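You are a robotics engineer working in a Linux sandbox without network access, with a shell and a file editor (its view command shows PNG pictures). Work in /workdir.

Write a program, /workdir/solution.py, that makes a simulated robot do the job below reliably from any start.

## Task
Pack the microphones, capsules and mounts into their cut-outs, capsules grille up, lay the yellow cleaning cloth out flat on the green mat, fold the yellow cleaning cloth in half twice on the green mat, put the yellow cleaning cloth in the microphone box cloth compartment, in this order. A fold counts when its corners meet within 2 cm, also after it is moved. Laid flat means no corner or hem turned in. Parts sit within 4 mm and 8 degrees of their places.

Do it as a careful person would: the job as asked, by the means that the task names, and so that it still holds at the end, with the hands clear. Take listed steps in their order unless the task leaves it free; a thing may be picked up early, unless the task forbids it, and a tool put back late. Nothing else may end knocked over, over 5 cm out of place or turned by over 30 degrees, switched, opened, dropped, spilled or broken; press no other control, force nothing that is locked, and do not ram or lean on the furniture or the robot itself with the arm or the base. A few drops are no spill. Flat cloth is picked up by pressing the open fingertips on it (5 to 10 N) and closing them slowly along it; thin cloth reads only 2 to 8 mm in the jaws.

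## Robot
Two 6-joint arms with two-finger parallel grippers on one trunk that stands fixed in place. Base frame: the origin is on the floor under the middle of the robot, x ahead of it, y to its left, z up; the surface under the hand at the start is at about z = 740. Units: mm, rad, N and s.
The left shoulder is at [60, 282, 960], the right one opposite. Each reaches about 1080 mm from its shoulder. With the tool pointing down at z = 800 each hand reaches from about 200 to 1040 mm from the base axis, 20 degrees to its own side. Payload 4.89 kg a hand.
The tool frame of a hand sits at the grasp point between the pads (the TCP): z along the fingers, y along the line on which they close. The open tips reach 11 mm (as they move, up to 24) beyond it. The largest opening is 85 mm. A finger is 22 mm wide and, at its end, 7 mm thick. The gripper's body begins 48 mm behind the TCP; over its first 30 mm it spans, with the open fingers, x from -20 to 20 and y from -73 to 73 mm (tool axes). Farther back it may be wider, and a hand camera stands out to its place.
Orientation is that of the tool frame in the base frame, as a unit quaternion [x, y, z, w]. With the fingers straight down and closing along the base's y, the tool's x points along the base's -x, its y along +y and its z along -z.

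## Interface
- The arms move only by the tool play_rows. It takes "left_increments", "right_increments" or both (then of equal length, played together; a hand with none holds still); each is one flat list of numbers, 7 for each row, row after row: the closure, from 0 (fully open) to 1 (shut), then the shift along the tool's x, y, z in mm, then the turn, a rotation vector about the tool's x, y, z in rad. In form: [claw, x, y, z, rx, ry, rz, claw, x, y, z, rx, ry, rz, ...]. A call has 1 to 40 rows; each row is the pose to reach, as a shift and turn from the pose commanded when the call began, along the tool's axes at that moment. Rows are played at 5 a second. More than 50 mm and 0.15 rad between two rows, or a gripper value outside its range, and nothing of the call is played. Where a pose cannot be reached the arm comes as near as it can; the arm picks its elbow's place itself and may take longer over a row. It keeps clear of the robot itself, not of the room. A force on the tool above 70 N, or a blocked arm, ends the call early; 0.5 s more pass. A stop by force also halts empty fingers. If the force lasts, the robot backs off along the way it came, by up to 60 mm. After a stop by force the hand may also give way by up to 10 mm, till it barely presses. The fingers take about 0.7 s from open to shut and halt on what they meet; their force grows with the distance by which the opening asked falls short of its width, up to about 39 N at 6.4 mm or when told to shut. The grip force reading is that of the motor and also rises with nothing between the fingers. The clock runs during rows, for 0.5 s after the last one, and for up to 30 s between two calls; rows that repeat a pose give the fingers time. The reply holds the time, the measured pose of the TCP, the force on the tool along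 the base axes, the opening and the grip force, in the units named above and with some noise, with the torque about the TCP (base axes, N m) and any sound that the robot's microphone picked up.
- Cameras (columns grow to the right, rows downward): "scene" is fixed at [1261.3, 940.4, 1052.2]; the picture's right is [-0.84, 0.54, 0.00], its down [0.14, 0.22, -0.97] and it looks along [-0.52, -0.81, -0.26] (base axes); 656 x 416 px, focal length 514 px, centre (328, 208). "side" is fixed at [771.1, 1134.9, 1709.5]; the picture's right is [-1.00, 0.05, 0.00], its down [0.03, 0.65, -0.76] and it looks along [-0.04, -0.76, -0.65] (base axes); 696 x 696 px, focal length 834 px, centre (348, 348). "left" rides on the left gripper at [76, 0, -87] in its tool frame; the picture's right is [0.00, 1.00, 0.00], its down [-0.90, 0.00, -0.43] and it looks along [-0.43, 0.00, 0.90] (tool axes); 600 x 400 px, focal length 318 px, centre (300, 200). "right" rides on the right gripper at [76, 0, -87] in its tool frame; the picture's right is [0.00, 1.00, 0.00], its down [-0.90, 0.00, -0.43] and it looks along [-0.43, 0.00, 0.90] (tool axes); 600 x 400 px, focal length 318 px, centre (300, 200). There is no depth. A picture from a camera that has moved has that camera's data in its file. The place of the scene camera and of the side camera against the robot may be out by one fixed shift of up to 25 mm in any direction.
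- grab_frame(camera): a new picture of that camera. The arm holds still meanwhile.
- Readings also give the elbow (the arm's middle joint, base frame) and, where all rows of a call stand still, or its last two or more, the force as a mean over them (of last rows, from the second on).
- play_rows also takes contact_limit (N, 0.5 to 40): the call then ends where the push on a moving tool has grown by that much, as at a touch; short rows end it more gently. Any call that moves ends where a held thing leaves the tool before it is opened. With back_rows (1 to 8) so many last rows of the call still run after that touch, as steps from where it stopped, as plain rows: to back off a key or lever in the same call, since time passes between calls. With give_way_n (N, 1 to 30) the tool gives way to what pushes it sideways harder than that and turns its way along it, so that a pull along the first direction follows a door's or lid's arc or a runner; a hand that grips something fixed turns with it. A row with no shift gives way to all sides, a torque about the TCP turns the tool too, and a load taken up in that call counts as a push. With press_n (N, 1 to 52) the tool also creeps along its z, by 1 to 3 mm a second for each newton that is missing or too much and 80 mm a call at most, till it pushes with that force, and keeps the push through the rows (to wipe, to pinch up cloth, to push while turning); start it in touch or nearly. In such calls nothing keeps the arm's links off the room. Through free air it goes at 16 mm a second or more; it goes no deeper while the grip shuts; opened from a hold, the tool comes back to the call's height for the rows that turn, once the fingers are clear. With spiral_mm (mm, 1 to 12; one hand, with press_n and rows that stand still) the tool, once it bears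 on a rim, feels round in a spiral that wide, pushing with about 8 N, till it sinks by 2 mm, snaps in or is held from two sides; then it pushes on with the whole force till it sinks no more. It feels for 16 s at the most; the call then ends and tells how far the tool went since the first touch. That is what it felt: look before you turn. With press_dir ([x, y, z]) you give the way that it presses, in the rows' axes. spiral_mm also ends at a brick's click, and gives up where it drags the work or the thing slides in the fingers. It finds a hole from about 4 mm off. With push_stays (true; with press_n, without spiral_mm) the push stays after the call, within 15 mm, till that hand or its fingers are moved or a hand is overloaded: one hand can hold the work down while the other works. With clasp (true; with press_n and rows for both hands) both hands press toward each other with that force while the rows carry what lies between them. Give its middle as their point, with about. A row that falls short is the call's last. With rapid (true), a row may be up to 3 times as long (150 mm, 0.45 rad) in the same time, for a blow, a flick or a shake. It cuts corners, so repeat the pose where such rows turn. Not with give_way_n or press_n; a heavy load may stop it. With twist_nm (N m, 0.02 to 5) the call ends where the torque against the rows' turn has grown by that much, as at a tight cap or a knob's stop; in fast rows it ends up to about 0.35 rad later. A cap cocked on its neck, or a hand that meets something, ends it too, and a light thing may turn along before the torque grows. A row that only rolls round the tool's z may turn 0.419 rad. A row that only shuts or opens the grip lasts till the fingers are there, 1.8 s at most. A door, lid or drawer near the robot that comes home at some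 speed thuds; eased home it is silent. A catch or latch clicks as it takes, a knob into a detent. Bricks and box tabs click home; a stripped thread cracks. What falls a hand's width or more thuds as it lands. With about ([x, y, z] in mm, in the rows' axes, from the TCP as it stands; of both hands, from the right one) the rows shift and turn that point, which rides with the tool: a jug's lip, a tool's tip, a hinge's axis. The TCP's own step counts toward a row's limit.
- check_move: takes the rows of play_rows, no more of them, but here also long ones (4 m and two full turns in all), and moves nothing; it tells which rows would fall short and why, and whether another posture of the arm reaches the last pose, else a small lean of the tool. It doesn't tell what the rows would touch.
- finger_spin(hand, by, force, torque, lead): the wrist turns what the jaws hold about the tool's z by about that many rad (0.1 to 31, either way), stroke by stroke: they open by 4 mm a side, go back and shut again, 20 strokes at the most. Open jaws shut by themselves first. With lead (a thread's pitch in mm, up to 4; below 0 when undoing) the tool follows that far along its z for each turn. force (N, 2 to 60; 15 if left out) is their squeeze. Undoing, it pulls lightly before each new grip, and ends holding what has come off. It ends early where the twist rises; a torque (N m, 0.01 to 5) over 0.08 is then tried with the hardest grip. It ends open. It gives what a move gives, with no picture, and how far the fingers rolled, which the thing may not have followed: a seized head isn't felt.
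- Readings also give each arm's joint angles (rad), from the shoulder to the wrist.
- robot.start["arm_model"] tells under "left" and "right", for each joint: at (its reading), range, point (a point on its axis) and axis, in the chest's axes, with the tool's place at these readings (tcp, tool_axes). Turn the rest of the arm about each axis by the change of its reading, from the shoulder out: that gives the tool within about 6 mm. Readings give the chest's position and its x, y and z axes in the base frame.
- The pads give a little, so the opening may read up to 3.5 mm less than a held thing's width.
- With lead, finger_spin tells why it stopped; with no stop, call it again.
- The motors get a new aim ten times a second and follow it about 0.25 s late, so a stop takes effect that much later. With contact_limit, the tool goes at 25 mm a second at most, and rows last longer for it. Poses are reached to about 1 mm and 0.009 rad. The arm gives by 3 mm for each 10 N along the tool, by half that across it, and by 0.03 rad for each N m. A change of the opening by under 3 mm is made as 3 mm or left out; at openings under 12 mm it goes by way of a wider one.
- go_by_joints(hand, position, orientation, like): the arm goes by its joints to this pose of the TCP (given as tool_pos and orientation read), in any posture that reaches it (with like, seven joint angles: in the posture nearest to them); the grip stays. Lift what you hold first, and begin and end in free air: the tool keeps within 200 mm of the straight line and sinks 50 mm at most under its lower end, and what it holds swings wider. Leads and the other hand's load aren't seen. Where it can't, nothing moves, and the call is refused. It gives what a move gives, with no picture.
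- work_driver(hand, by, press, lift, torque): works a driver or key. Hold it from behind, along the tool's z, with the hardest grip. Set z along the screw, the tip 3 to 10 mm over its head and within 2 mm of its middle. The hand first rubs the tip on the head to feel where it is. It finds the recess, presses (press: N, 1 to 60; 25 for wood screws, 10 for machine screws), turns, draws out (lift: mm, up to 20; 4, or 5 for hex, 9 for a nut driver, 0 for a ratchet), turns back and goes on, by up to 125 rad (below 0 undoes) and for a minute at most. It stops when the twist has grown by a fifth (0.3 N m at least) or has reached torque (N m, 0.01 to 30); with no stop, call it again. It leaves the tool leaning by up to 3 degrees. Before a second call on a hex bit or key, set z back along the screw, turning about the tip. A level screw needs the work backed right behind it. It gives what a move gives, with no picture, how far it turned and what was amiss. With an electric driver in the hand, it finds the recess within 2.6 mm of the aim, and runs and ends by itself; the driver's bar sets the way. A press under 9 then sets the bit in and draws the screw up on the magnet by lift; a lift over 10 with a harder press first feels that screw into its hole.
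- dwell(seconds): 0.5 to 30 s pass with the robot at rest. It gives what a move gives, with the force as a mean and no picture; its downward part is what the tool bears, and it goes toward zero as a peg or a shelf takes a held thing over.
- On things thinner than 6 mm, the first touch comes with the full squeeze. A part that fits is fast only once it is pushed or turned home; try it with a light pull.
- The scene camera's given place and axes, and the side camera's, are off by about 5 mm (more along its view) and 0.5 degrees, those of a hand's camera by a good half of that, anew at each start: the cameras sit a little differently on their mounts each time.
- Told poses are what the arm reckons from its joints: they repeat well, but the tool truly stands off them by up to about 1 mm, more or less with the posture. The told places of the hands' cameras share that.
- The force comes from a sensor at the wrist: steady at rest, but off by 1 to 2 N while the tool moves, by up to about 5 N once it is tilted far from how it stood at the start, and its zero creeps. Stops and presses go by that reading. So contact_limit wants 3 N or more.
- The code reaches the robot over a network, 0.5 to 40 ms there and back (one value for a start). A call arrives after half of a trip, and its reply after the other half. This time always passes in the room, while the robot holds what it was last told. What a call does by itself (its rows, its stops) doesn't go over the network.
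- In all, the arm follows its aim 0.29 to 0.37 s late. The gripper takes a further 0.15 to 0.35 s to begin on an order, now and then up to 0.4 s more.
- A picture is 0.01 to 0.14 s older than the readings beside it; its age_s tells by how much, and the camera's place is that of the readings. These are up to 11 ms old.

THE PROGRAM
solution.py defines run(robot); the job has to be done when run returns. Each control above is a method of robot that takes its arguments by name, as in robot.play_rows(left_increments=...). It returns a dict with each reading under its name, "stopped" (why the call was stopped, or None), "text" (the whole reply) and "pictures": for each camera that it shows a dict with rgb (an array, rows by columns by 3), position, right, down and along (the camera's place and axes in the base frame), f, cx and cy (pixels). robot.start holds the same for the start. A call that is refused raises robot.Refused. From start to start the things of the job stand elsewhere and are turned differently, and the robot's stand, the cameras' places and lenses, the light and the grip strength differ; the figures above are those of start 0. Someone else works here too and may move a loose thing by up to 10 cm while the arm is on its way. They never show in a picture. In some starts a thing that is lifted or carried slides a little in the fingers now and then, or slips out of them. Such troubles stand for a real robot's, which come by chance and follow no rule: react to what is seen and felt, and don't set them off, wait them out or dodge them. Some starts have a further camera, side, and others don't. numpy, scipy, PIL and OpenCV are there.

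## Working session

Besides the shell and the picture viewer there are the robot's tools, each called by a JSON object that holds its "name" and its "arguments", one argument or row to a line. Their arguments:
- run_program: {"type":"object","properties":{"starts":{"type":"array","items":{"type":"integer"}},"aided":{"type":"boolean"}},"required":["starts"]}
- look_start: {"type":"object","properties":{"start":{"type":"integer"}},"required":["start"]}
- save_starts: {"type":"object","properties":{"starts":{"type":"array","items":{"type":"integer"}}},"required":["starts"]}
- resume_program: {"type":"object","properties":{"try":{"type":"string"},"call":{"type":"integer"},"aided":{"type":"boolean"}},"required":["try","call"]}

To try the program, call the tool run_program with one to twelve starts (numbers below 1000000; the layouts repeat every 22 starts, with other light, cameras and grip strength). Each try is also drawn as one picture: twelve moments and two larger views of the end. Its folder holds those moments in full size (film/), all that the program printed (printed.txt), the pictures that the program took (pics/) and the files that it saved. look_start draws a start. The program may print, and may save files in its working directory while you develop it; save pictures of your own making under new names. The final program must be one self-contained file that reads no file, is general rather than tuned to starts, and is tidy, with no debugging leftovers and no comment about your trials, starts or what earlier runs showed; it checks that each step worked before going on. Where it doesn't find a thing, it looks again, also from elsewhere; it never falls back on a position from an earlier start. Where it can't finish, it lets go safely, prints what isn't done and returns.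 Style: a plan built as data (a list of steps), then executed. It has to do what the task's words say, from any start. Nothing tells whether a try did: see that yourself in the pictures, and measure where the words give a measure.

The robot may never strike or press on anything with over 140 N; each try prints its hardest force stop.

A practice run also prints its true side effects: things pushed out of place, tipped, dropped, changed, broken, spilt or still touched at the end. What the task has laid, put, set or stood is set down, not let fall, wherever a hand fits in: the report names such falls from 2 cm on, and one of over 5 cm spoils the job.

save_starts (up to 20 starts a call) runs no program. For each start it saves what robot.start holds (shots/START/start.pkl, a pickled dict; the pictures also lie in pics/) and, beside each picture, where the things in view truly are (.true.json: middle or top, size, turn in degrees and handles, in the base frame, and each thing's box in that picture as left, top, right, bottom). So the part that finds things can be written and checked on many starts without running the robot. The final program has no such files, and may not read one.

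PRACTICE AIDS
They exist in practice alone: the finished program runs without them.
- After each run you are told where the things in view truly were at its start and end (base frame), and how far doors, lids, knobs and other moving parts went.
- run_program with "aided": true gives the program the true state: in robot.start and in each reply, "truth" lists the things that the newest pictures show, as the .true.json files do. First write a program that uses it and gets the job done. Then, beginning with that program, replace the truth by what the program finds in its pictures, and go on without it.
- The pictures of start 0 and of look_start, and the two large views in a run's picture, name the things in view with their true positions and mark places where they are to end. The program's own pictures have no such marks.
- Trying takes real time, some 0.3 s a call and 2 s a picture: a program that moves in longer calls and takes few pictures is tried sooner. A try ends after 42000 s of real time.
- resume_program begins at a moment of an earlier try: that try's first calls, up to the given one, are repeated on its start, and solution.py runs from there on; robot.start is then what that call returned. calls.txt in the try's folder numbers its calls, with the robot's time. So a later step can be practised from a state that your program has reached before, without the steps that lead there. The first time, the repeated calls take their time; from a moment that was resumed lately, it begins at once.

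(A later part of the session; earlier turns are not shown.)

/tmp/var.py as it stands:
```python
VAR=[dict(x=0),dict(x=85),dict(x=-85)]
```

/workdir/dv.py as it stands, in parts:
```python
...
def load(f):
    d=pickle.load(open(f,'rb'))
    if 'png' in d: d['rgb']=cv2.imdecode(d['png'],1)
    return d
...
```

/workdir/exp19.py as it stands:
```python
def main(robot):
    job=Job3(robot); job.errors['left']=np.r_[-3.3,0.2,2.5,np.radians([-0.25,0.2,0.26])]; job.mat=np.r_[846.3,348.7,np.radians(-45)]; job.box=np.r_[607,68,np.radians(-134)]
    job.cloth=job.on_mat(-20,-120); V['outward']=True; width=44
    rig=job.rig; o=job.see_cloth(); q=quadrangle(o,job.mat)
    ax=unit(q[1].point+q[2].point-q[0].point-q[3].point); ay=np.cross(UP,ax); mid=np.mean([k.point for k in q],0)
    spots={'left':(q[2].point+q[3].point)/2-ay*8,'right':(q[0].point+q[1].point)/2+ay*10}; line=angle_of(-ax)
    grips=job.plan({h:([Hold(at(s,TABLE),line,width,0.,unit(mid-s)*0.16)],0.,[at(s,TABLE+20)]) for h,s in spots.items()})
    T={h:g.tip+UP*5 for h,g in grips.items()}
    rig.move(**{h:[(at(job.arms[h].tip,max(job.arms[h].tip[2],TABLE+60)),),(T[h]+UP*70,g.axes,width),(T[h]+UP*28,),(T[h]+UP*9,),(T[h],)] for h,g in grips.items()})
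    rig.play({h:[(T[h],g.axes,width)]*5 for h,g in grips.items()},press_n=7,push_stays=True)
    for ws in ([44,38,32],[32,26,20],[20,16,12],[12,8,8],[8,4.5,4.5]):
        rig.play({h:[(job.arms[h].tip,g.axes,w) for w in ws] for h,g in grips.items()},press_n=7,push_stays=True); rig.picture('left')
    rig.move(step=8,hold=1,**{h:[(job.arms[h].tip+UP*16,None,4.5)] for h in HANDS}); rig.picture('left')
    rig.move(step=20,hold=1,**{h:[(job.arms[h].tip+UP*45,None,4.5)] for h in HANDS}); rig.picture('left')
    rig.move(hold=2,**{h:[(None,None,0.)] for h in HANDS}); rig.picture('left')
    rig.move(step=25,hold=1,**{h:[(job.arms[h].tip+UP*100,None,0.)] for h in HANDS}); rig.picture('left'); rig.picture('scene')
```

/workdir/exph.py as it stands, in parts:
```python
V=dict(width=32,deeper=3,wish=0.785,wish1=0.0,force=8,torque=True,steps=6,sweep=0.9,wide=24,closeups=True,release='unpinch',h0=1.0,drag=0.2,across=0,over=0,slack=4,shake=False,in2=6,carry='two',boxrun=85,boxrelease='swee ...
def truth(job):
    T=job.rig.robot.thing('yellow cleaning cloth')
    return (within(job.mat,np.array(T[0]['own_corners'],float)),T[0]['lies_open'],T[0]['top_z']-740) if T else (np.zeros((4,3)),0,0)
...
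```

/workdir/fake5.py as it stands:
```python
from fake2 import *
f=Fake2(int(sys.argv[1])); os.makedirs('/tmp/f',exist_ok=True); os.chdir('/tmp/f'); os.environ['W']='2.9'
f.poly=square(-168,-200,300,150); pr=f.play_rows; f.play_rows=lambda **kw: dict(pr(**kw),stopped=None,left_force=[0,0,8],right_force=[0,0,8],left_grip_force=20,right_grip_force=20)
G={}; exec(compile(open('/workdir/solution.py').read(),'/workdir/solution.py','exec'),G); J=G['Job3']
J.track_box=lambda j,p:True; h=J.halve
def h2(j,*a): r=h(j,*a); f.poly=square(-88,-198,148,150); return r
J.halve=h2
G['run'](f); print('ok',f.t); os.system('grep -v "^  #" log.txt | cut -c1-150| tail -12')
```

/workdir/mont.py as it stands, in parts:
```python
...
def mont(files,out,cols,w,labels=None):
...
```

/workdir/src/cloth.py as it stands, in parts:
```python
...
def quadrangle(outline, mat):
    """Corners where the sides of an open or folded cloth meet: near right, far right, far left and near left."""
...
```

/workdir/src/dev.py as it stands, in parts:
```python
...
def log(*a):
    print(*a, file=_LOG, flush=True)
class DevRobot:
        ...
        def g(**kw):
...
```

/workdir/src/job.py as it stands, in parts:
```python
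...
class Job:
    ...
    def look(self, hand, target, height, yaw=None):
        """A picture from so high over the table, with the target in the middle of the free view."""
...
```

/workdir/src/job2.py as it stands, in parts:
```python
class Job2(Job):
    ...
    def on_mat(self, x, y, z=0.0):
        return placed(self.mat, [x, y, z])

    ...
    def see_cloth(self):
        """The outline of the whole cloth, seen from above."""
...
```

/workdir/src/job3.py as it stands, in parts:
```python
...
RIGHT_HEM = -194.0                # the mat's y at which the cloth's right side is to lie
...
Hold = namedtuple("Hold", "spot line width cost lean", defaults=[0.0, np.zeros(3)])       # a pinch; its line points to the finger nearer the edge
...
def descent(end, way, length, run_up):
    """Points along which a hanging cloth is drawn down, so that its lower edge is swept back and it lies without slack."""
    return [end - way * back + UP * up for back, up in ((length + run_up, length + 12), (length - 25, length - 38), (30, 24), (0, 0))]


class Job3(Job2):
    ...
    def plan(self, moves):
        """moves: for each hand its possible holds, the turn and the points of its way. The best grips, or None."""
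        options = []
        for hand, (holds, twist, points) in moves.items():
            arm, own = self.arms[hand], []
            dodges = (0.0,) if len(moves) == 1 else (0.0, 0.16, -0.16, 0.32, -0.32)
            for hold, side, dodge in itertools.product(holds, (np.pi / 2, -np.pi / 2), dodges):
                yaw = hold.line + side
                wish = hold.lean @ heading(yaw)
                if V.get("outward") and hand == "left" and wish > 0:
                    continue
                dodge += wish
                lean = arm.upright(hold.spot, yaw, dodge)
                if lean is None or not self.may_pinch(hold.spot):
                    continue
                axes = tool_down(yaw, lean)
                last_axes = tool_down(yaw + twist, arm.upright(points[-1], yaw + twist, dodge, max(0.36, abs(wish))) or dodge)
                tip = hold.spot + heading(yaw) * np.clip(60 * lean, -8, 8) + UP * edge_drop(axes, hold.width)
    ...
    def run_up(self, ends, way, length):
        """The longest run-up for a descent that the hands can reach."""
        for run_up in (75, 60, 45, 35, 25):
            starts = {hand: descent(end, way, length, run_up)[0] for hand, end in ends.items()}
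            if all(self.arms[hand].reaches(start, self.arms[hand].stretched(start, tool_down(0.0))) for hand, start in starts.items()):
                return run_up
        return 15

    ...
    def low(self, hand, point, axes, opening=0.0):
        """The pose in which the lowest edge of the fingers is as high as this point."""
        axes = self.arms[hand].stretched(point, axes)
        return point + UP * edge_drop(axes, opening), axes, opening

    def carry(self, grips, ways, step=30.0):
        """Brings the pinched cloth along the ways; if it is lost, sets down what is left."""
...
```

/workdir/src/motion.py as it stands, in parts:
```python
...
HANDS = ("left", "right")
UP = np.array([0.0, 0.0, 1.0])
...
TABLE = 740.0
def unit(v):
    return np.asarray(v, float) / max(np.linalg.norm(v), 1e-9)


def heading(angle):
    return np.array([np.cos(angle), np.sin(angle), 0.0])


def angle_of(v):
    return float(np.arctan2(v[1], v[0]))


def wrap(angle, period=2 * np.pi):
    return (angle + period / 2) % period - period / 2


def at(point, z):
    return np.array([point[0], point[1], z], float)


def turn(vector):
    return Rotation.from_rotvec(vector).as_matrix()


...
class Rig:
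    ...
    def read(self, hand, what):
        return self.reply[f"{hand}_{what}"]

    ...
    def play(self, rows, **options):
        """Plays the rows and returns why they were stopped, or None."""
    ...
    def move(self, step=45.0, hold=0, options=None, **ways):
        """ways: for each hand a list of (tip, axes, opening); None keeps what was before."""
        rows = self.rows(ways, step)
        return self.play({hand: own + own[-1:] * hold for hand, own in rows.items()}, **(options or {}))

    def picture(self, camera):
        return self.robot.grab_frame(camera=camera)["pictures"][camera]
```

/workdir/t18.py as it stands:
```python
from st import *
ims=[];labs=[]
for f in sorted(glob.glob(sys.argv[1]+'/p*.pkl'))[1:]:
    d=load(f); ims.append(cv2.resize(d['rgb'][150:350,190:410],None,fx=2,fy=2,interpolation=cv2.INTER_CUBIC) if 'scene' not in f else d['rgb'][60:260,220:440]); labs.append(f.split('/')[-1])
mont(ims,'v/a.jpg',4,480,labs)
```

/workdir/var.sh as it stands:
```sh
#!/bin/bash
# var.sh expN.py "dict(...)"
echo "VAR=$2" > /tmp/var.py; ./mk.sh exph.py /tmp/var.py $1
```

```bash
cd /workdir; cut -c1-260 runs/029_start1/log.txt
```

```text
  #1 t=344.1 n=4 l [733.9, 291.1, 1186.6] F[-0.1, -0.6, 0.1] o85.1 g0.1
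  #2 pic p001 left [[897, 218, 755], [696, 425, 748], [688, 429, 741], [895, 219, 747]] 0.52 755.0
  #3 t=349.7 n=20 l [791.5, 319.9, 769.1] F[0.0, -0.2, 0.1] o43.2 g0.1 r [699.7, 231.0, 768.9] F[0.3, -0.7, 0.1] o43.2 g0.0
  #4 t=351.4 n=5 l [791.3, 319.2, 765.5] F[0.8, 0.4, 7.8] o43.5 g1.1 r [700.7, 232.1, 764.4] F[-0.7, -1.6, 7.4] o43.5 g1.5
  #5 t=353.5 n=3 l [791.9, 318.7, 766.8] F[1.2, -1.7, 7.7] o31.4 g1.6 r [701.2, 231.7, 766.1] F[2.1, -0.7, 8.2] o30.7 g1.5
  #6 t=356.2 n=3 l [790.9, 319.2, 767.2] F[-0.6, 0.7, 8.5] o19.5 g0.9 r [701.0, 232.0, 766.9] F[0.9, -1.1, 5.9] o18.2 g0.7
  #7 t=358.1 n=3 l [790.8, 319.7, 767.5] F[-0.7, 1.0, 8.0] o11.2 g1.3 r [701.0, 232.3, 767.0] F[1.1, -0.9, 6.9] o11.2 g2.1
  #8 t=359.8 n=3 l [791.0, 319.6, 767.6] F[-1.6, 0.0, 6.5] o7.0 g1.1 r [701.0, 232.6, 767.0] F[0.6, -0.3, 7.0] o7.0 g2.0
  #9 t=361.4 n=3 l [791.2, 319.4, 767.8] F[-0.6, 0.9, 8.0] o1.9 g26.5 r [700.6, 232.0, 767.1] F[0.6, 0.1, 6.9] o2.6 g26.1
  #10 t=362.7 n=3 l [790.4, 319.0, 780.6] F[-0.4, 0.0, -0.1] o1.9 g26.2 r [700.7, 231.9, 778.9] F[0.3, -0.6, -0.6] o2.6 g26.0
  #11 pic p002 left [[885, 227, 753], [707, 411, 749], [698, 417, 741], [883, 225, 748]] 0.46 773.0
RESULT {'x': 0} {'left': (1.9, 26.5), 'right': (2.6, 26.1)} {'left': (1.9, 26.2, 18), 'right': (2.6, 26.0, 9)} [[113.0, -59.0], [-143.0, -54.0], [-153.0, -57.0], [113.0, -62.0]]
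  #12 t=363.8 n=2 l [790.6, 318.8, 768.2] F[-0.5, -0.5, 5.1] o1.9 g26.2 r [700.6, 232.1, 767.0] F[-0.2, -0.9, 3.3] o2.6 g25.6
  #13 t=372.3 n=9 l [790.2, 318.8, 765.0] F[0.2, -0.9, 4.5] o48.0 g0.0 r [700.7, 232.0, 764.0] F[0.1, -1.1, 3.2] o48.0 g0.2
  #14 t=373.4 n=2 l [790.0, 318.8, 793.8] F[-0.3, -0.2, 0.0] o48.0 g0.1 r [700.0, 232.3, 792.0] F[0.1, -0.9, -0.2] o48.0 g0.2
  #15 t=375.1 n=5 l [850.6, 257.5, 767.5] F[-0.2, -0.4, 0.4] o44.2 g0.1 r [760.2, 170.0, 766.7] F[0.2, -0.6, -0.2] o43.5 g0.1
  #16 t=376.8 n=5 l [850.7, 257.3, 766.0] F[-0.6, 0.6, 7.5] o44.5 g1.1 r [760.9, 170.3, 764.6] F[-0.7, -1.7, 7.7] o44.2 g0.8
  #17 t=378.6 n=3 l [850.5, 256.9, 767.4] F[-1.5, 0.0, 7.5] o31.4 g1.6 r [760.7, 170.5, 766.2] F[0.5, -0.5, 7.8] o31.4 g1.3
  #18 t=381.7 n=3 l [850.4, 257.9, 768.2] F[-0.8, 0.1, 8.3] o18.2 g1.7 r [760.5, 170.6, 766.9] F[1.3, 0.2, 7.1] o19.2 g0.5
  #19 t=383.4 n=3 l [850.3, 257.5, 768.3] F[-0.8, 1.1, 7.4] o11.5 g2.7 r [760.8, 170.2, 767.1] F[1.1, -0.2, 5.9] o10.9 g0.2
  #20 t=385.0 n=3 l [850.4, 257.5, 768.3] F[-1.9, 0.4, 7.6] o9.3 g6.2 r [760.8, 170.2, 766.9] F[2.7, -0.8, 7.0] o7.0 g0.8
  #21 t=386.9 n=3 l [850.7, 257.6, 769.4] F[-1.9, 0.0, 7.8] o5.8 g23.6 r [760.8, 170.5, 766.7] F[-0.2, -1.0, 7.3] o2.6 g27.2
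  #22 t=388.9 n=3 l [850.4, 257.1, 781.0] F[-0.1, -0.2, -0.3] o3.2 g33.6 r [760.3, 169.9, 778.3] F[0.0, -0.3, -0.5] o2.6 g26.2
  #23 pic p003 left [[871, 261, 748], [702, 410, 748], [694, 417, 741], [874, 251, 741]] 0.44 772.0
RESULT {'x': 85} {'left': (5.8, 23.6), 'right': (2.6, 27.2)} {'left': (3.2, 33.6, 18), 'right': (2.6, 26.2, 9)} [[79.0, -45.0], [-145.0, -59.0], [-156.0, -59.0], [89.0, -49.0]]
  #24 t=389.9 n=2 l [850.3, 256.5, 772.2] F[-3.1, -1.6, 9.8] o3.2 g33.8 r [760.5, 170.2, 766.5] F[0.7, 0.1, 3.5] o2.6 g26.6
  #25 t=398.4 n=9 l [849.5, 256.1, 765.1] F[1.2, 0.4, 4.2] o48.3 g0.7 r [760.3, 170.5, 763.9] F[0.0, -1.2, 4.3] o48.0 g0.0
  #26 t=399.5 n=2 l [849.3, 256.1, 793.1] F[0.2, -0.3, 0.2] o48.3 g0.1 r [760.0, 170.3, 792.0] F[1.1, -0.9, -1.0] o48.0 g0.1
  #27 t=401.6 n=7 l [731.8, 380.3, 768.0] F[0.0, 0.0, -0.1] o44.5 g0.0 r [641.2, 290.7, 767.0] F[0.2, -0.5, 0.3] o44.8 g0.0
  #28 t=404.0 n=5 l [731.5, 379.0, 765.8] F[1.1, 0.8, 6.5] o44.8 g0.1 r [642.3, 291.4, 764.5] F[-0.7, -1.5, 6.7] o44.8 g1.5
  #29 t=405.8 n=3 l [732.4, 378.5, 767.5] F[1.8, -1.5, 8.2] o31.7 g1.8 r [642.6, 291.9, 766.2] F[0.9, 0.9, 7.0] o30.7 g1.6
  #30 t=407.7 n=3 l [732.3, 378.6, 768.0] F[1.2, -1.3, 6.5] o18.2 g1.1 r [642.5, 291.9, 766.9] F[0.7, 0.5, 6.4] o18.2 g0.8
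  #31 t=409.7 n=3 l [732.3, 378.6, 768.2] F[1.5, -0.6, 6.5] o11.2 g0.9 r [642.3, 292.2, 767.1] F[0.8, -0.1, 6.4] o11.5 g3.3
  #32 t=411.4 n=3 l [732.3, 378.6, 768.0] F[-0.5, -2.0, 8.5] o6.7 g1.1 r [642.7, 291.8, 767.2] F[1.2, -0.5, 6.8] o8.0 g2.2
  #33 t=417.4 n=3 l [732.0, 378.8, 767.7] F[1.7, -0.6, 6.0] o0.0 g15.7 r [642.7, 292.0, 767.0] F[1.5, 0.7, 7.8] o2.9 g23.0
  #34 t=418.7 n=3 l [731.3, 378.6, 780.1] F[0.0, -0.2, -0.4] o0.0 g15.5 r [642.2, 291.4, 778.3] F[0.9, -0.5, -0.8] o2.9 g23.2
  #35 pic p004 left [[888, 240, 749], [682, 410, 742], [668, 416, 741], [891, 236, 743]] 0.46 770.0
RESULT {'x': -85} {'left': (0.0, 15.7), 'right': (2.9, 23.0)} {'left': (0.0, 15.5, 18), 'right': (2.9, 23.2, 9)} [[106.0, -47.0], [-160.0, -73.0], [-174.0, -78.0], [111.0, -48.0]]
```

```bash
cd /workdir; sed -i 's/hand == "left" and wish > 0:/hand == "left" and wish < 0:/' src/job3.py; python3 - <<'E'
s=open('exp19.py').read()
s=s.replace("([44,38,32],[32,26,20],[20,16,12],[12,8,8],[8,4.5,4.5])","([44,40,36],[36,32,28],[28,24,20],[20,16,13],[13,8,8],[8,0,0])").replace("None,4.5","None,0.")
s=s[:s.index("    rig.move(hold=2")]
s=s.replace("/2-ay*8","/2-ay*10")
open('exp19.py','w').write(s)
E
./var.sh exp19.py "0"; python3 fake5.py 1; cat /tmp/f/log.txt | cut -c1-150 | head -5
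```

```text
ok 17.5
  #1 t=2.5 n=10 l [734.1, 291.2, 1185.85] F[0, 0, 8] o85.0 g20 r [400.0, -377.91, 1064.0] F[0, 0, 8] o85.0 g20
  #2 pic p001 left [[1017, 489, 741], [1040, 585, 740], [1072, 719, 743], [953, 560, 742]] 0.29 792.0
  #3 t=7.0 n=20 l [788.88, 314.4, 768.45] F[0, 0, 8] o44.0 g20 r [702.22, 229.09, 768.45] F[0, 0, 8] o44.0 g20
  #4 t=8.5 n=5 l [788.88, 314.4, 768.45] F[0, 0, 8] o44.0 g20 r [702.22, 229.09, 768.45] F[0, 0, 8] o44.0 g20
  #5 t=9.6 n=3 l [788.88, 314.4, 768.45] F[0, 0, 8] o36.0 g20 r [702.22, 229.09, 768.45] F[0, 0, 8] o36.0 g20
```

{"name": "resume_program", "arguments": {
  "try": "018_start1",
  "call": 174,
  "aided": true
}}

```text
start 1: the program ran to its end; ended at 369 s after 20 calls; force stops 0; side effects: mic cloth is still touched; picture: runs/030_start1/film.png
truly, at the start (base frame, mm): microphone box middle [725.0, 58.0, 754.0], turned -124.0 degrees; pencil microphone middle [788.0, 46.0, 758.0], turned -30.0 degrees; microphone capsule middle [730.0, -39.0, 762.0], turned 56.0 degrees; swivel mount middle [762.0, 100.0, 764.0], turned -38.0 degrees; pencil microphone middle [830.0, 9.0, 758.0], turned -37.0 degrees; microphone capsule middle [778.0, -71.0, 762.0], turned 56.0 degrees; swivel mount middle [715.0, 29.0, 764.0], turned -31.0 degrees; yellow cleaning cloth middle [1033.0, 603.0, 757.0], its own corners [[1017.0, 489.0, 741.0], [1040.0, 585.0, 740.0], [1072.0, 719.0, 743.0], [953.0, 560.0, 742.0]], 29% lying open; green mat top [845.0, 350.0, 740.0], turned -135.0 degrees; microphone box cloth compartment top [777.0, 23.0, 748.0], turned -124.0 degrees; red jack plug middle [661.0, -234.0, 747.0], turned -135.0 degrees; blue jack plug middle [637.0, -258.0, 747.0], turned -135.0 degrees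; red jack plug middle [687.0, -209.0, 747.0], turned -135.0 degrees; blue jack plug middle [612.0, -284.0, 747.0], turned -135.0 degrees; red jack lead middle [592.0, -140.0, 743.0]; blue jack lead middle [543.0, -189.0, 743.0]
truly, at the end (base frame, mm): microphone box middle [607.0, 68.0, 754.0], turned -134.0 degrees; pencil microphone middle [546.0, 190.0, 758.0], turned -44.0 degrees; microphone capsule middle [483.0, 124.0, 762.0], turned 44.0 degrees; swivel mount middle [492.0, 52.0, 764.0], turned -135.0 degrees; pencil microphone middle [583.0, 155.0, 759.0], turned -44.0 degrees; microphone capsule middle [518.0, 89.0, 762.0], turned 43.0 degrees; swivel mount middle [448.0, 94.0, 764.0], turned -135.0 degrees; yellow cleaning cloth middle [741.0, 274.0, 761.0], its own corners [[868.0, 245.0, 749.0], [714.0, 391.0, 748.0], [690.0, 400.0, 741.0], [867.0, 243.0, 744.0]], 38% lying open; green mat top [845.0, 350.0, 740.0], turned -135.0 degrees; microphone box cloth compartment top [653.0, 24.0, 748.0], turned -134.0 degrees; red jack lead middle [592.0, -140.0, 743.0]; red jack plug middle [687.0, -209.0, 747.0], turned -135.0 degrees
```

```bash
cd /workdir; cut -c1-200 runs/030_start1/log.txt; python3 t18.py runs/030_start1
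```

```text
  #1 t=344.1 n=4 l [733.9, 291.1, 1186.6] F[-0.1, -0.6, 0.1] o85.1 g0.1
  #2 pic p001 left [[897, 218, 755], [696, 425, 748], [688, 429, 741], [895, 219, 747]] 0.52 755.0
  #3 t=349.0 n=20 l [787.9, 316.3, 768.2] F[0.3, -0.3, 0.3] o44.5 g0.1 r [699.4, 231.5, 768.9] F[0.5, -0.1, -0.3] o44.5 g0.0
  #4 t=350.7 n=5 l [787.2, 315.9, 765.2] F[-0.6, 0.2, 6.4] o44.5 g0.8 r [701.2, 232.6, 764.0] F[0.7, -0.5, 7.0] o44.8 g1.6
  #5 t=352.1 n=3 l [788.2, 315.3, 766.2] F[0.5, -1.5, 8.3] o36.5 g1.7 r [701.6, 232.4, 765.4] F[1.5, -1.1, 7.3] o35.5 g1.4
  #6 pic p002 left [[896, 221, 754], [699, 422, 748], [691, 427, 741], [894, 222, 748]] 0.5 754.0
  #7 t=353.9 n=3 l [788.4, 315.1, 767.1] F[1.2, -0.6, 7.3] o27.2 g1.4 r [701.6, 231.9, 766.2] F[2.0, -0.9, 8.1] o27.5 g1.4
  #8 pic p003 left [[893, 227, 755], [699, 419, 748], [691, 424, 741], [891, 228, 749]] 0.49 755.0
  #9 t=355.5 n=3 l [788.3, 315.4, 767.5] F[1.6, -1.1, 7.6] o19.2 g1.1 r [701.8, 232.1, 766.6] F[1.4, -1.0, 7.5] o19.5 g0.9
  #10 pic p004 left [[890, 230, 755], [698, 416, 749], [690, 421, 741], [888, 231, 749]] 0.48 757.0
  #11 t=357.6 n=3 l [788.3, 315.4, 767.6] F[1.8, -0.6, 7.2] o12.8 g1.1 r [701.5, 232.1, 766.7] F[1.8, -1.4, 6.9] o12.5 g1.7
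  #12 pic p005 left [[888, 232, 755], [698, 413, 749], [688, 419, 741], [886, 233, 749]] 0.47 758.0
  #13 t=360.0 n=3 l [787.9, 315.5, 767.2] F[0.2, 0.2, 8.0] o8.3 g0.0 r [700.9, 232.4, 766.8] F[0.7, -1.3, 7.0] o7.0 g1.7
  #14 pic p006 left [[885, 227, 751], [696, 407, 749], [677, 414, 741], [883, 227, 746]] 0.46 759.0
  #15 t=366.1 n=3 l [787.4, 316.3, 767.3] F[1.1, -0.3, 7.7] o2.6 g3.9 r [700.8, 232.7, 766.7] F[0.5, 0.3, 7.1] o2.9 g26.8
  #16 pic p007 left [[882, 226, 753], [694, 403, 749], [674, 411, 741], [881, 225, 748]] 0.45 760.0
  #17 t=367.4 n=3 l [787.3, 316.1, 779.4] F[-0.3, -0.5, -0.2] o2.6 g3.6 r [700.1, 232.0, 778.3] F[0.8, -0.3, -0.8] o2.9 g26.8
  #18 pic p008 left [[883, 226, 753], [695, 404, 749], [674, 412, 741], [882, 226, 745]] 0.45 771.0
  #19 t=368.9 n=4 l [787.2, 316.5, 825.0] F[0.0, -0.1, -0.3] o2.6 g3.9 r [700.1, 231.8, 823.1] F[0.1, -0.3, -0.6] o2.9 g26.7
  #20 pic p009 left [[868, 245, 749], [714, 391, 748], [690, 400, 741], [867, 243, 744]] 0.38 816.0
```

View /workdir/v/a.jpg

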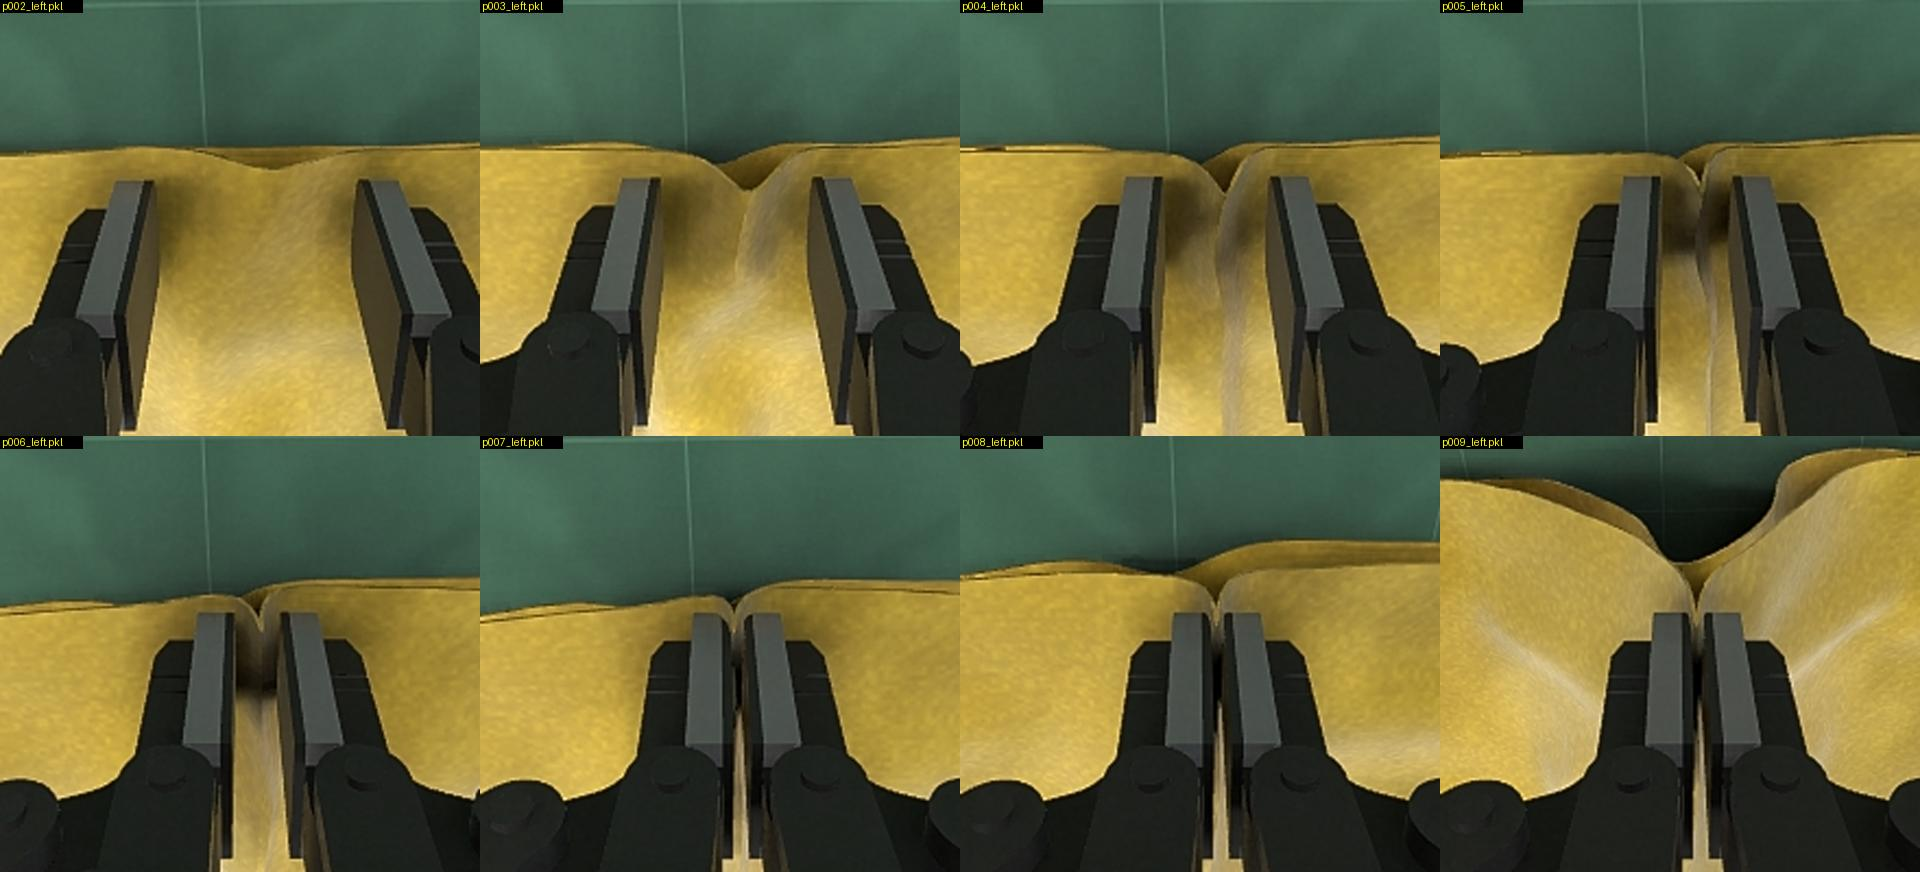

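```bash
cd /workdir
cat > exp21.py <<'E'
def main(robot):
    job=Job3(robot); job.errors['left']=np.r_[-3.3,0.2,2.5,np.radians([-0.25,0.2,0.26])]; job.mat=np.r_[846.3,348.7,np.radians(-45)]; job.box=np.r_[607,68,np.radians(-134)]
    job.cloth=job.on_mat(-20,-120); V['outward']=True
    T=dict(w=44,F=7,lean=.16,inl=10,inr=10,part=24,up=40,upl=18,wide=44,go=True); T.update(VAR); width=T['w']
    rig=job.rig; o=job.see_cloth(); q=quadrangle(o,job.mat); A=job.arms
    ax=unit(q[1].point+q[2].point-q[0].point-q[3].point); ay=np.cross(UP,ax); mid=np.mean([k.point for k in q],0)
    length=np.linalg.norm(q[1].point+q[2].point-q[0].point-q[3].point)/4-21
    spots={'left':(q[2].point+q[3].point)/2-ay*T['inl'],'right':(q[0].point+q[1].point)/2+ay*T['inr']}; line=angle_of(-ax)
    middle,way=job.on_mat(-70,RIGHT_HEM+72,8.7),-heading(job.mat[2]); twist=wrap(angle_of(way)-line); start=np.mean(list(spots.values()),0)
    ends={h:middle+turn(UP*twist)@(s-start) for h,s in spots.items()}; run_up=job.run_up(ends,way,length)
    grips=job.plan({h:([Hold(at(s,TABLE),line,width,0.,unit(mid-s)*T['lean'])],twist,descent(ends[h],way,length,run_up)) for h,s in spots.items()})
    ends={h:middle+turn(UP*twist)@at(g.tip-start+1.5*unit(spots[h]-start),0) for h,g in grips.items()}
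    P={h:g.tip+UP*5 for h,g in grips.items()}
    rig.move(**{h:[(at(A[h].tip,max(A[h].tip[2],TABLE+60)),),(P[h]+UP*70,g.axes,width),(P[h]+UP*28,),(P[h]+UP*9,),(P[h],)] for h,g in grips.items()})
    rig.play({h:[(P[h],g.axes,width)]*5 for h,g in grips.items()},press_n=T['F'],push_stays=True)
    for ws in ([44,38,32],[32,26,20],[20,14,8],[8,0,0]):
        rig.play({h:[(A[h].tip,g.axes,T['part']+(width-T['part'])*w/width if h=='left' else w) for w in ws] for h,g in grips.items()},press_n=T['F'],push_stays=True)
    rig.picture('left'); low={h:A[h].tip.copy() for h in HANDS}
    rig.move(step=8,left=[(low['left']+UP*7,),(low['left']+UP*T['upl'],None,T['wide'])],right=[(low['right']+UP*7,),(low['right']+UP*T['up'],)]); rig.picture('left')
    rig.move(left=[(None,None,w) for w in (T['wide']-10,T['wide']-20)]); rig.picture('left')
    rig.move(left=[(None,None,w) for w in (14,7,0,0)]); rig.picture('left')
    log('RESULT',VAR,{h:(rig.read(h,'opening'),rig.read(h,'grip_force'),round(57*np.hypot(*grips[h].axes[2,:2]))) for h in HANDS})
    rig.move(step=20,hold=1,**{h:[(at(A[h].tip,low[h][2]+80),)] for h in HANDS}); rig.picture('left')
    if not T['go'] or rig.read('left','opening')<2.4: return
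    ways={h:descent(e,way,length,run_up) for h,e in ends.items()}
    rig.move(step=28,**{h:[(at(A[h].tip,ways[h][0][2]+15),)] for h in HANDS}); rig.picture('left')
    if not job.carry(grips,ways,25.): return
    rig.picture('left')
    opened={h:job.low(h,ends[h]+way*13,g.last_axes,26.) for h,g in grips.items()}
    rig.move(step=5,hold=1,**{h:[p] for h,p in opened.items()}); rig.move(step=15,**{h:[(p[0]+UP*70,)] for h,p in opened.items()})
    job.cloth=middle-60*way; job.look('left',job.cloth,260,job.mat[2]); log('CORNERS',truth(job))
E
cat > t18.py <<'E'
from st import *
ims=[];labs=[]
for f in sorted(glob.glob(sys.argv[1]+'/p*.pkl'))[1:]:
    d=load(f); far=d['position'][2]>990
    ims.append(d['rgb'][60:260,220:440] if 'scene' in f else d['rgb'][0:400,80:520] if far else d['rgb'][90:330,168:432]); labs.append(f.split('/')[-1])
mont([cv2.resize(i,(440,400),interpolation=cv2.INTER_CUBIC) for i in ims],'v/a.jpg',4,440,labs)
E
./var.sh exp21.py "dict()"; python3 fake5.py 1
```

```text
RESULT {} {'left': (2.9, 20, 9), 'right': (2.9, 20, 9)}
CORNERS (array([[  21.5,  219.9,    1. ],
       [ -30.1,  304.1,    0. ],
       [-102.2,  421.4,    3. ],
       [ -74. ,  224.9,    2. ]]), 0.29, 52.0)
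ok 31.0
```

{"name": "resume_program", "arguments": {
  "try": "018_start1",
  "call": 174,
  "aided": true
}}

```text
start 1: the program ran to its end; ended at 389 s after 25 calls; force stops 0; side effects: none; picture: runs/031_start1/film.png
truly, at the start (base frame, mm): microphone box middle [725.0, 58.0, 754.0], turned -124.0 degrees; pencil microphone middle [788.0, 46.0, 758.0], turned -30.0 degrees; microphone capsule middle [730.0, -39.0, 762.0], turned 56.0 degrees; swivel mount middle [762.0, 100.0, 764.0], turned -38.0 degrees; pencil microphone middle [830.0, 9.0, 758.0], turned -37.0 degrees; microphone capsule middle [778.0, -71.0, 762.0], turned 56.0 degrees; swivel mount middle [715.0, 29.0, 764.0], turned -31.0 degrees; yellow cleaning cloth middle [1033.0, 603.0, 757.0], its own corners [[1017.0, 489.0, 741.0], [1040.0, 585.0, 740.0], [1072.0, 719.0, 743.0], [953.0, 560.0, 742.0]], 29% lying open; green mat top [845.0, 350.0, 740.0], turned -135.0 degrees; microphone box cloth compartment top [777.0, 23.0, 748.0], turned -124.0 degrees; red jack plug middle [661.0, -234.0, 747.0], turned -135.0 degrees; blue jack plug middle [637.0, -258.0, 747.0], turned -135.0 degrees; red jack plug middle [687.0, -209.0, 747.0], turned -135.0 degrees; blue jack plug middle [612.0, -284.0, 747.0], turned -135.0 degrees; red jack lead middle [592.0, -140.0, 743.0]; blue jack lead middle [543.0, -189.0, 743.0]
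truly, at the end (base frame, mm): microphone box middle [607.0, 68.0, 754.0], turned -134.0 degrees; pencil microphone middle [546.0, 190.0, 758.0], turned -44.0 degrees; microphone capsule middle [483.0, 124.0, 762.0], turned 44.0 degrees; swivel mount middle [492.0, 52.0, 764.0], turned -135.0 degrees; pencil microphone middle [583.0, 155.0, 759.0], turned -44.0 degrees; microphone capsule middle [518.0, 89.0, 762.0], turned 43.0 degrees; swivel mount middle [448.0, 94.0, 764.0], turned -135.0 degrees; yellow cleaning cloth middle [752.0, 272.0, 743.0], its own corners [[851.0, 273.0, 754.0], [841.0, 289.0, 741.0], [852.0, 272.0, 744.0], [851.0, 269.0, 749.0]], 26% lying open; green mat top [845.0, 350.0, 740.0], turned -135.0 degrees; microphone box cloth compartment top [653.0, 24.0, 748.0], turned -134.0 degrees; blue jack plug middle [612.0, -284.0, 747.0], turned -135.0 degrees; blue jack lead middle [543.0, -189.0, 743.0]; blue jack plug middle [637.0, -258.0, 747.0], turned -135.0 degrees; red jack plug middle [661.0, -234.0, 747.0], turned -135.0 degrees; red jack lead middle [592.0, -140.0, 743.0]
```

```bash
cd /workdir; cut -c1-200 runs/031_start1/log.txt; python3 t18.py runs/031_start1
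```

```text
  #1 t=344.1 n=4 l [733.9, 291.1, 1186.6] F[0.0, -0.5, 0.1] o85.1 g0.1
  #2 pic p001 left [[897, 218, 755], [696, 425, 748], [688, 429, 741], [895, 219, 747]] 0.52 755.0
  #3 t=349.0 n=20 l [787.7, 316.0, 768.0] F[0.2, -0.2, 0.3] o44.2 g0.1 r [699.8, 231.0, 768.9] F[0.0, -0.7, -0.3] o44.5 g0.0
  #4 t=350.7 n=5 l [787.4, 315.3, 764.9] F[0.3, 0.7, 6.9] o44.8 g1.2 r [700.9, 232.5, 764.2] F[-0.8, -1.6, 7.7] o44.8 g1.5
  #5 t=352.8 n=3 l [788.3, 315.3, 765.9] F[0.1, -1.7, 7.7] o38.7 g1.5 r [701.3, 232.6, 766.0] F[1.7, -1.2, 7.2] o31.7 g1.6
  #6 t=354.5 n=3 l [788.5, 315.1, 766.6] F[0.2, -1.8, 8.3] o32.6 g1.6 r [701.3, 232.2, 766.9] F[1.3, -1.6, 7.2] o18.2 g1.0
  #7 t=356.3 n=3 l [788.5, 314.9, 767.1] F[-0.2, -2.1, 7.8] o27.5 g1.4 r [700.9, 232.6, 766.9] F[0.9, -0.8, 7.0] o5.8 g2.7
  #8 t=358.7 n=3 l [788.5, 315.3, 767.2] F[1.0, -1.4, 7.6] o23.7 g1.1 r [700.9, 232.6, 766.8] F[-1.0, -1.5, 7.1] o2.6 g33.6
  #9 pic p002 left [[881, 218, 756], [680, 405, 749], [670, 410, 741], [880, 219, 750]] 0.47 760.0
  #10 t=360.6 n=6 l [787.0, 316.1, 780.9] F[0.4, -0.2, -0.5] o43.5 g0.0 r [700.7, 232.2, 801.3] F[0.4, -1.4, 0.0] o2.6 g33.6
  #11 pic p003 left [[875, 218, 757], [678, 400, 749], [668, 405, 741], [875, 219, 751]] 0.44 792.0
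  #12 t=362.1 n=2 l [787.1, 316.1, 780.9] F[0.2, -0.1, -0.4] o23.7 g0.0
  #13 pic p004 left [[875, 218, 757], [680, 399, 749], [670, 404, 741], [874, 219, 751]] 0.44 792.0
  #14 t=373.6 n=4 l [787.0, 316.1, 780.9] F[0.3, -0.4, -0.4] o2.9 g33.5
  #15 pic p005 left [[874, 222, 755], [696, 396, 749], [685, 402, 741], [873, 222, 749]] 0.42 793.0
RESULT {} {'left': (2.9, 33.5, 9), 'right': (2.6, 34.4, 9)}
  #16 t=375.2 n=5 l [787.7, 316.4, 843.4] F[-0.2, -0.1, 0.1] o2.9 g33.4 r [700.6, 232.3, 841.7] F[0.1, -0.4, -1.0] o2.6 g33.5
  #17 pic p006 left [[857, 259, 749], [729, 384, 746], [721, 389, 741], [855, 261, 746]] 0.31 840.0
  #18 t=376.5 n=3 l [788.3, 315.9, 925.3] F[0.1, 0.0, -0.2] o2.9 g33.8 r [700.2, 232.2, 924.0] F[0.5, -1.3, -0.2] o2.6 g33.7
  #19 pic p007 left [[802, 311, 775], [778, 330, 781], [775, 326, 767], [791, 304, 773]] 0.09 921.0
  #20 t=381.4 n=20 l [753.5, 356.4, 772.9] F[0.5, -1.4, 4.8] o2.9 g33.8 r [665.4, 267.4, 768.9] F[0.7, -0.4, 0.1] o2.6 g34.0
  #21 pic p008 left [[852, 273, 754], [841, 288, 741], [853, 271, 744], [851, 269, 750]] 0.24 768.0
  #22 t=382.9 n=4 l [744.0, 365.3, 770.1] F[0.3, -0.1, 0.2] o25.6 g0.2 r [656.1, 277.4, 768.9] F[-0.5, -0.3, 0.1] o25.6 g0.1
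  #23 t=384.6 n=5 l [745.1, 365.1, 840.3] F[-0.1, 0.0, 0.1] o25.6 g0.0 r [656.3, 277.5, 838.6] F[0.4, -0.8, -0.5] o25.6 g0.0
  #24 t=389.3 n=20 l [779.4, 243.4, 901.9] F[-0.3, -0.2, -0.2] o85.1 g0.1 r [400.9, -378.6, 1058.8] F[0.2, -0.9, -0.8] o85.1 g0.1
  #25 pic p009 left [[851, 273, 754], [841, 289, 741], [852, 272, 744], [851, 269, 749]] 0.26 756.0
CORNERS (array([[ 56.9, -50.2,  14. ],
       [ 38.5, -46. ,   1. ],
       [ 58.3, -50.2,   4. ],
       [ 59.7, -53. ,   9. ]]), 0.26, 16.0)
```

View /workdir/v/a.jpg

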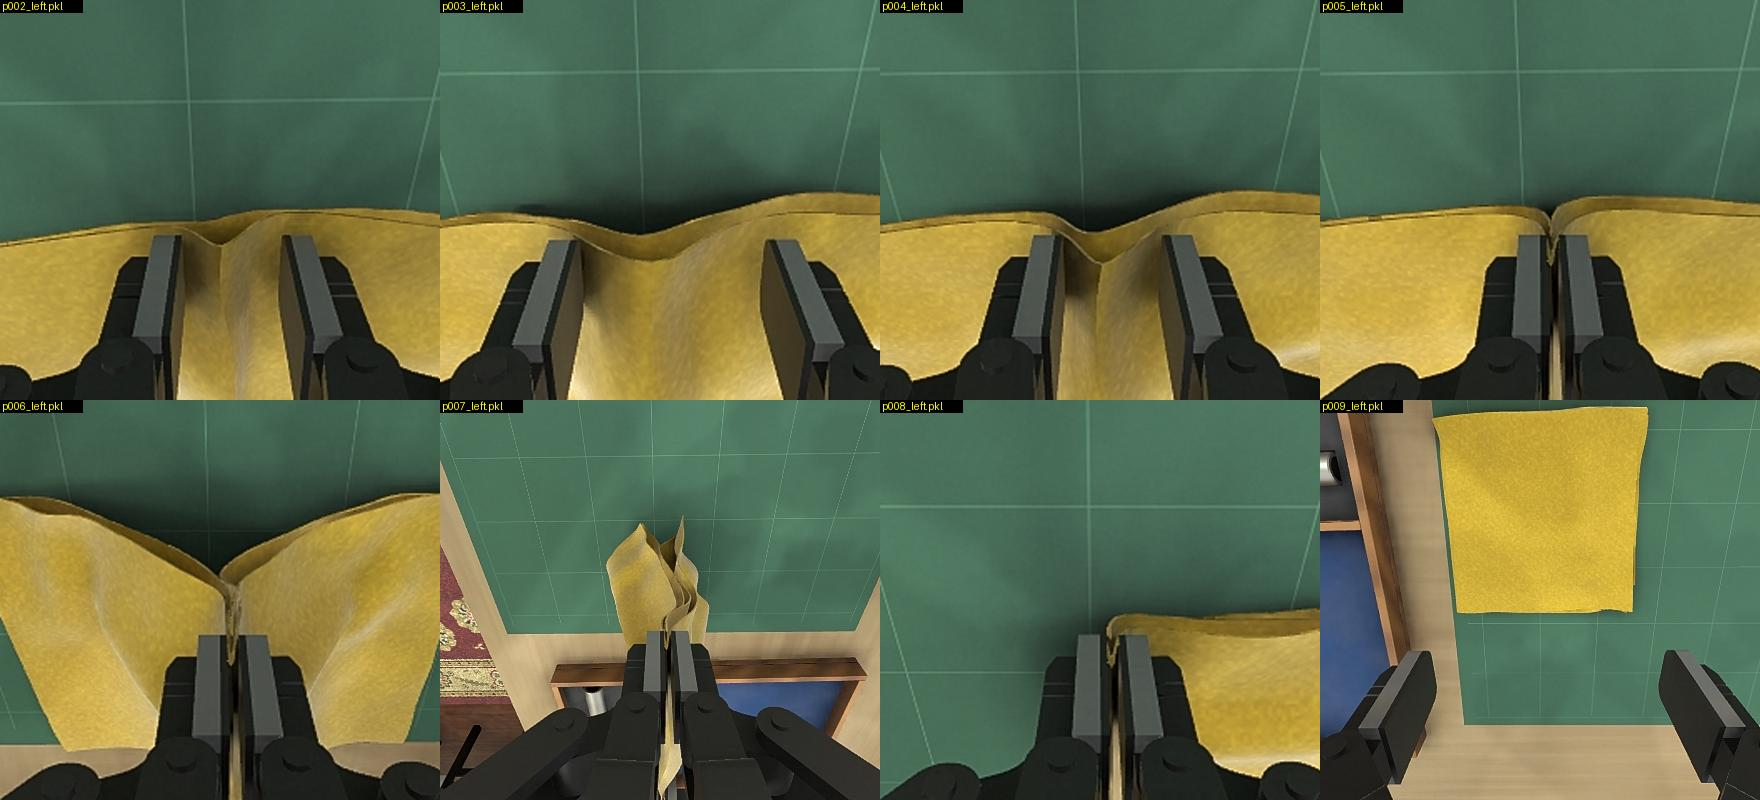

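```bash
cd /workdir
python3 - <<'E'
from st import *
d=load('runs/028_start1/p011_scene.pkl'); print(d['rgb'].shape)
a=cv2.resize(d['rgb'][0:260,180:480],None,fx=3,fy=3,interpolation=cv2.INTER_CUBIC)
b=cv2.imread('start0/pics/000_side.png')[:,:,::-1]
mont([a,np.ascontiguousarray(b)],'v/a.jpg',2,800,['a','b'])
print({k:v for k,v in d['reading'].items() if 'pos' in k or 'orient' in k}); print({k:v for k,v in d.items() if k in('position','right','down','along','f','cx','cy')})
E
```

```text
(416, 656, 3)
{'left_tool_pos': [790.6, 319.7, 926.3], 'left_orientation': [-0.37, 0.915, -0.063, -0.149], 'right_tool_pos': [699.9, 232.3, 923.1], 'right_orientation': [-0.376, 0.923, 0.029, 0.071], 'chest position': [0.0, 0.1, 960.0]}
{'position': array([ 193.9,  817.5, 1091.4]), 'right': array([-0.7, -0.7,  0. ]), 'down': array([-0.2,  0.2, -1. ]), 'along': array([ 0.7, -0.7, -0.3]), 'f': 513.2, 'cx': 328.0, 'cy': 208.0}
```

View /workdir/v/a.jpg

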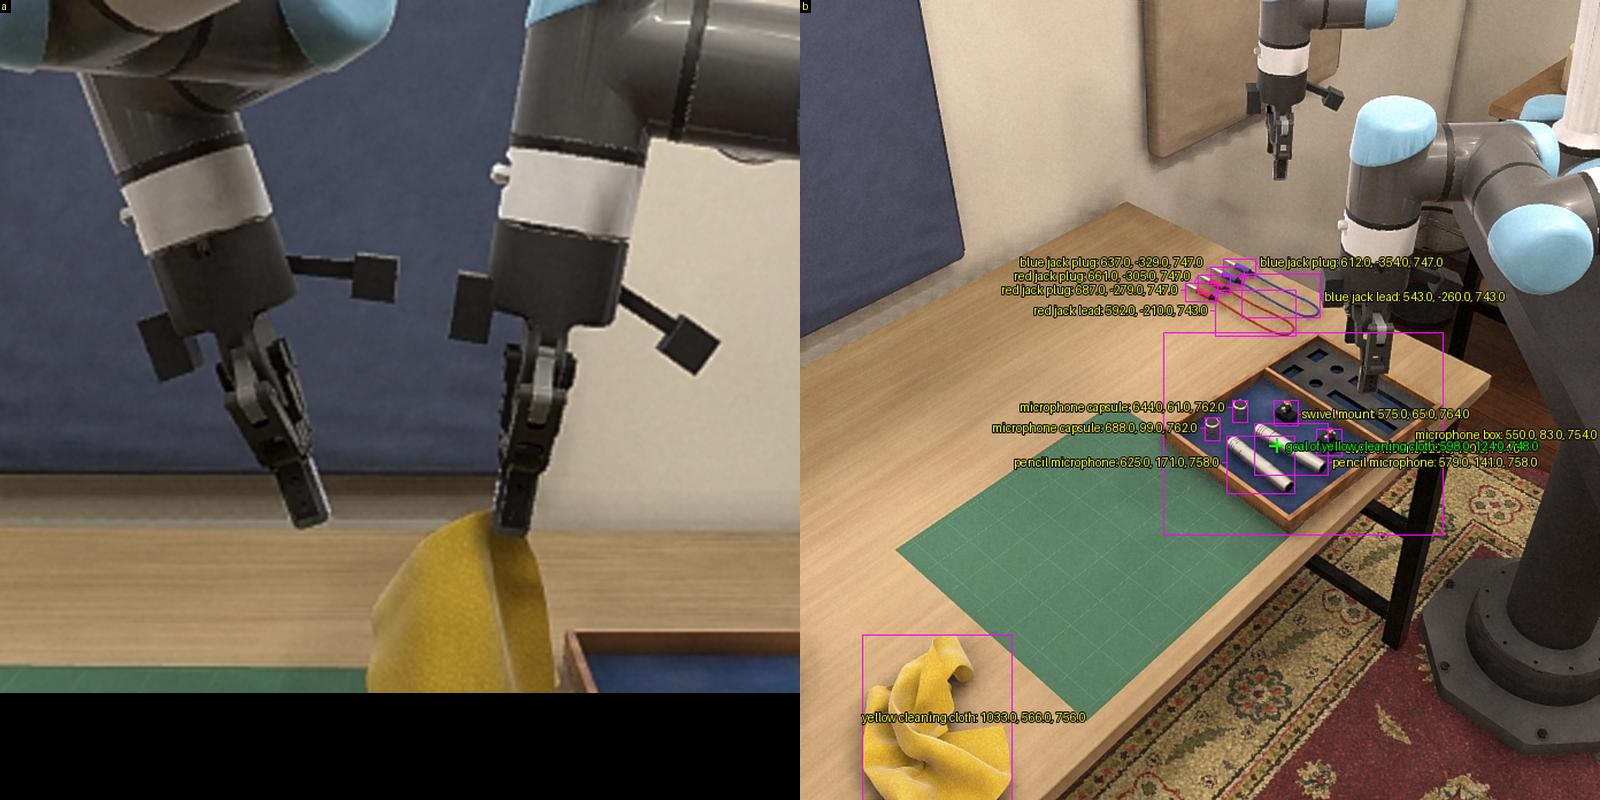

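```bash
cd /workdir; python3 - <<'E'
s=open('exp21.py').read()
s=s.replace("up=40,upl=18,wide=44,go=True","up=40,upl=12,wide=50,go=True,roll=dict(left=.9,right=.6)")
s=s.replace("""    rig.move(left=[(None,None,w) for w in (T['wide']-10,T['wide']-20)]); rig.picture('left')
    rig.move(left=[(None,None,w) for w in (14,7,0,0)]); rig.picture('left')
""","""    t=A['left'].tip.copy()
    rig.move(left=[(t+UP*0.3*i,None,w) for i,w in enumerate(np.linspace(T['wide'],0,7)[1:])]+[(None,None,0.)]); rig.picture('left')
""")
a=s.index("    if not job.carry(grips,ways,25.)"); b=s.index("    job.cloth=middle-60*way")
s=s[:a]+"""    def rolled(h,share): return turn(np.cross(UP,way)*T['roll'][h]*share)@grips[h].last_axes
    ways={h:[job.low(h,p,rolled(h,share)) for p,share in zip(w[:3]+[w[3]+UP*5],(0,.6,1,1))] for h,w in ways.items()}
    log('LAY',rig.move(step=25,hold=1,**ways)); rig.picture('left')
    rig.move(step=8,**{h:[(None,None,16.),(A[h].tip-A[h].axes[:,2]*24,),(A[h].tip-A[h].axes[:,2]*24+UP*30,)] for h in HANDS}); rig.picture('left')
    rig.move(**{h:[(A[h].tip+UP*60,grips[h].last_axes)] for h in HANDS})
"""+s[b:]
open('exp21.py','w').write(s)
E
./var.sh exp21.py "dict()"; python3 fake5.py 1; grep -i short /tmp/f/log.txt
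```

```text
RESULT {} {'left': (2.9, 20, 9), 'right': (2.9, 20, 9)}
LAY None
CORNERS (array([[  21.5,  219.9,    1. ],
       [ -30.1,  304.1,    0. ],
       [-102.2,  421.4,    3. ],
       [ -74. ,  224.9,    2. ]]), 0.29, 52.0)
ok 31.9
```

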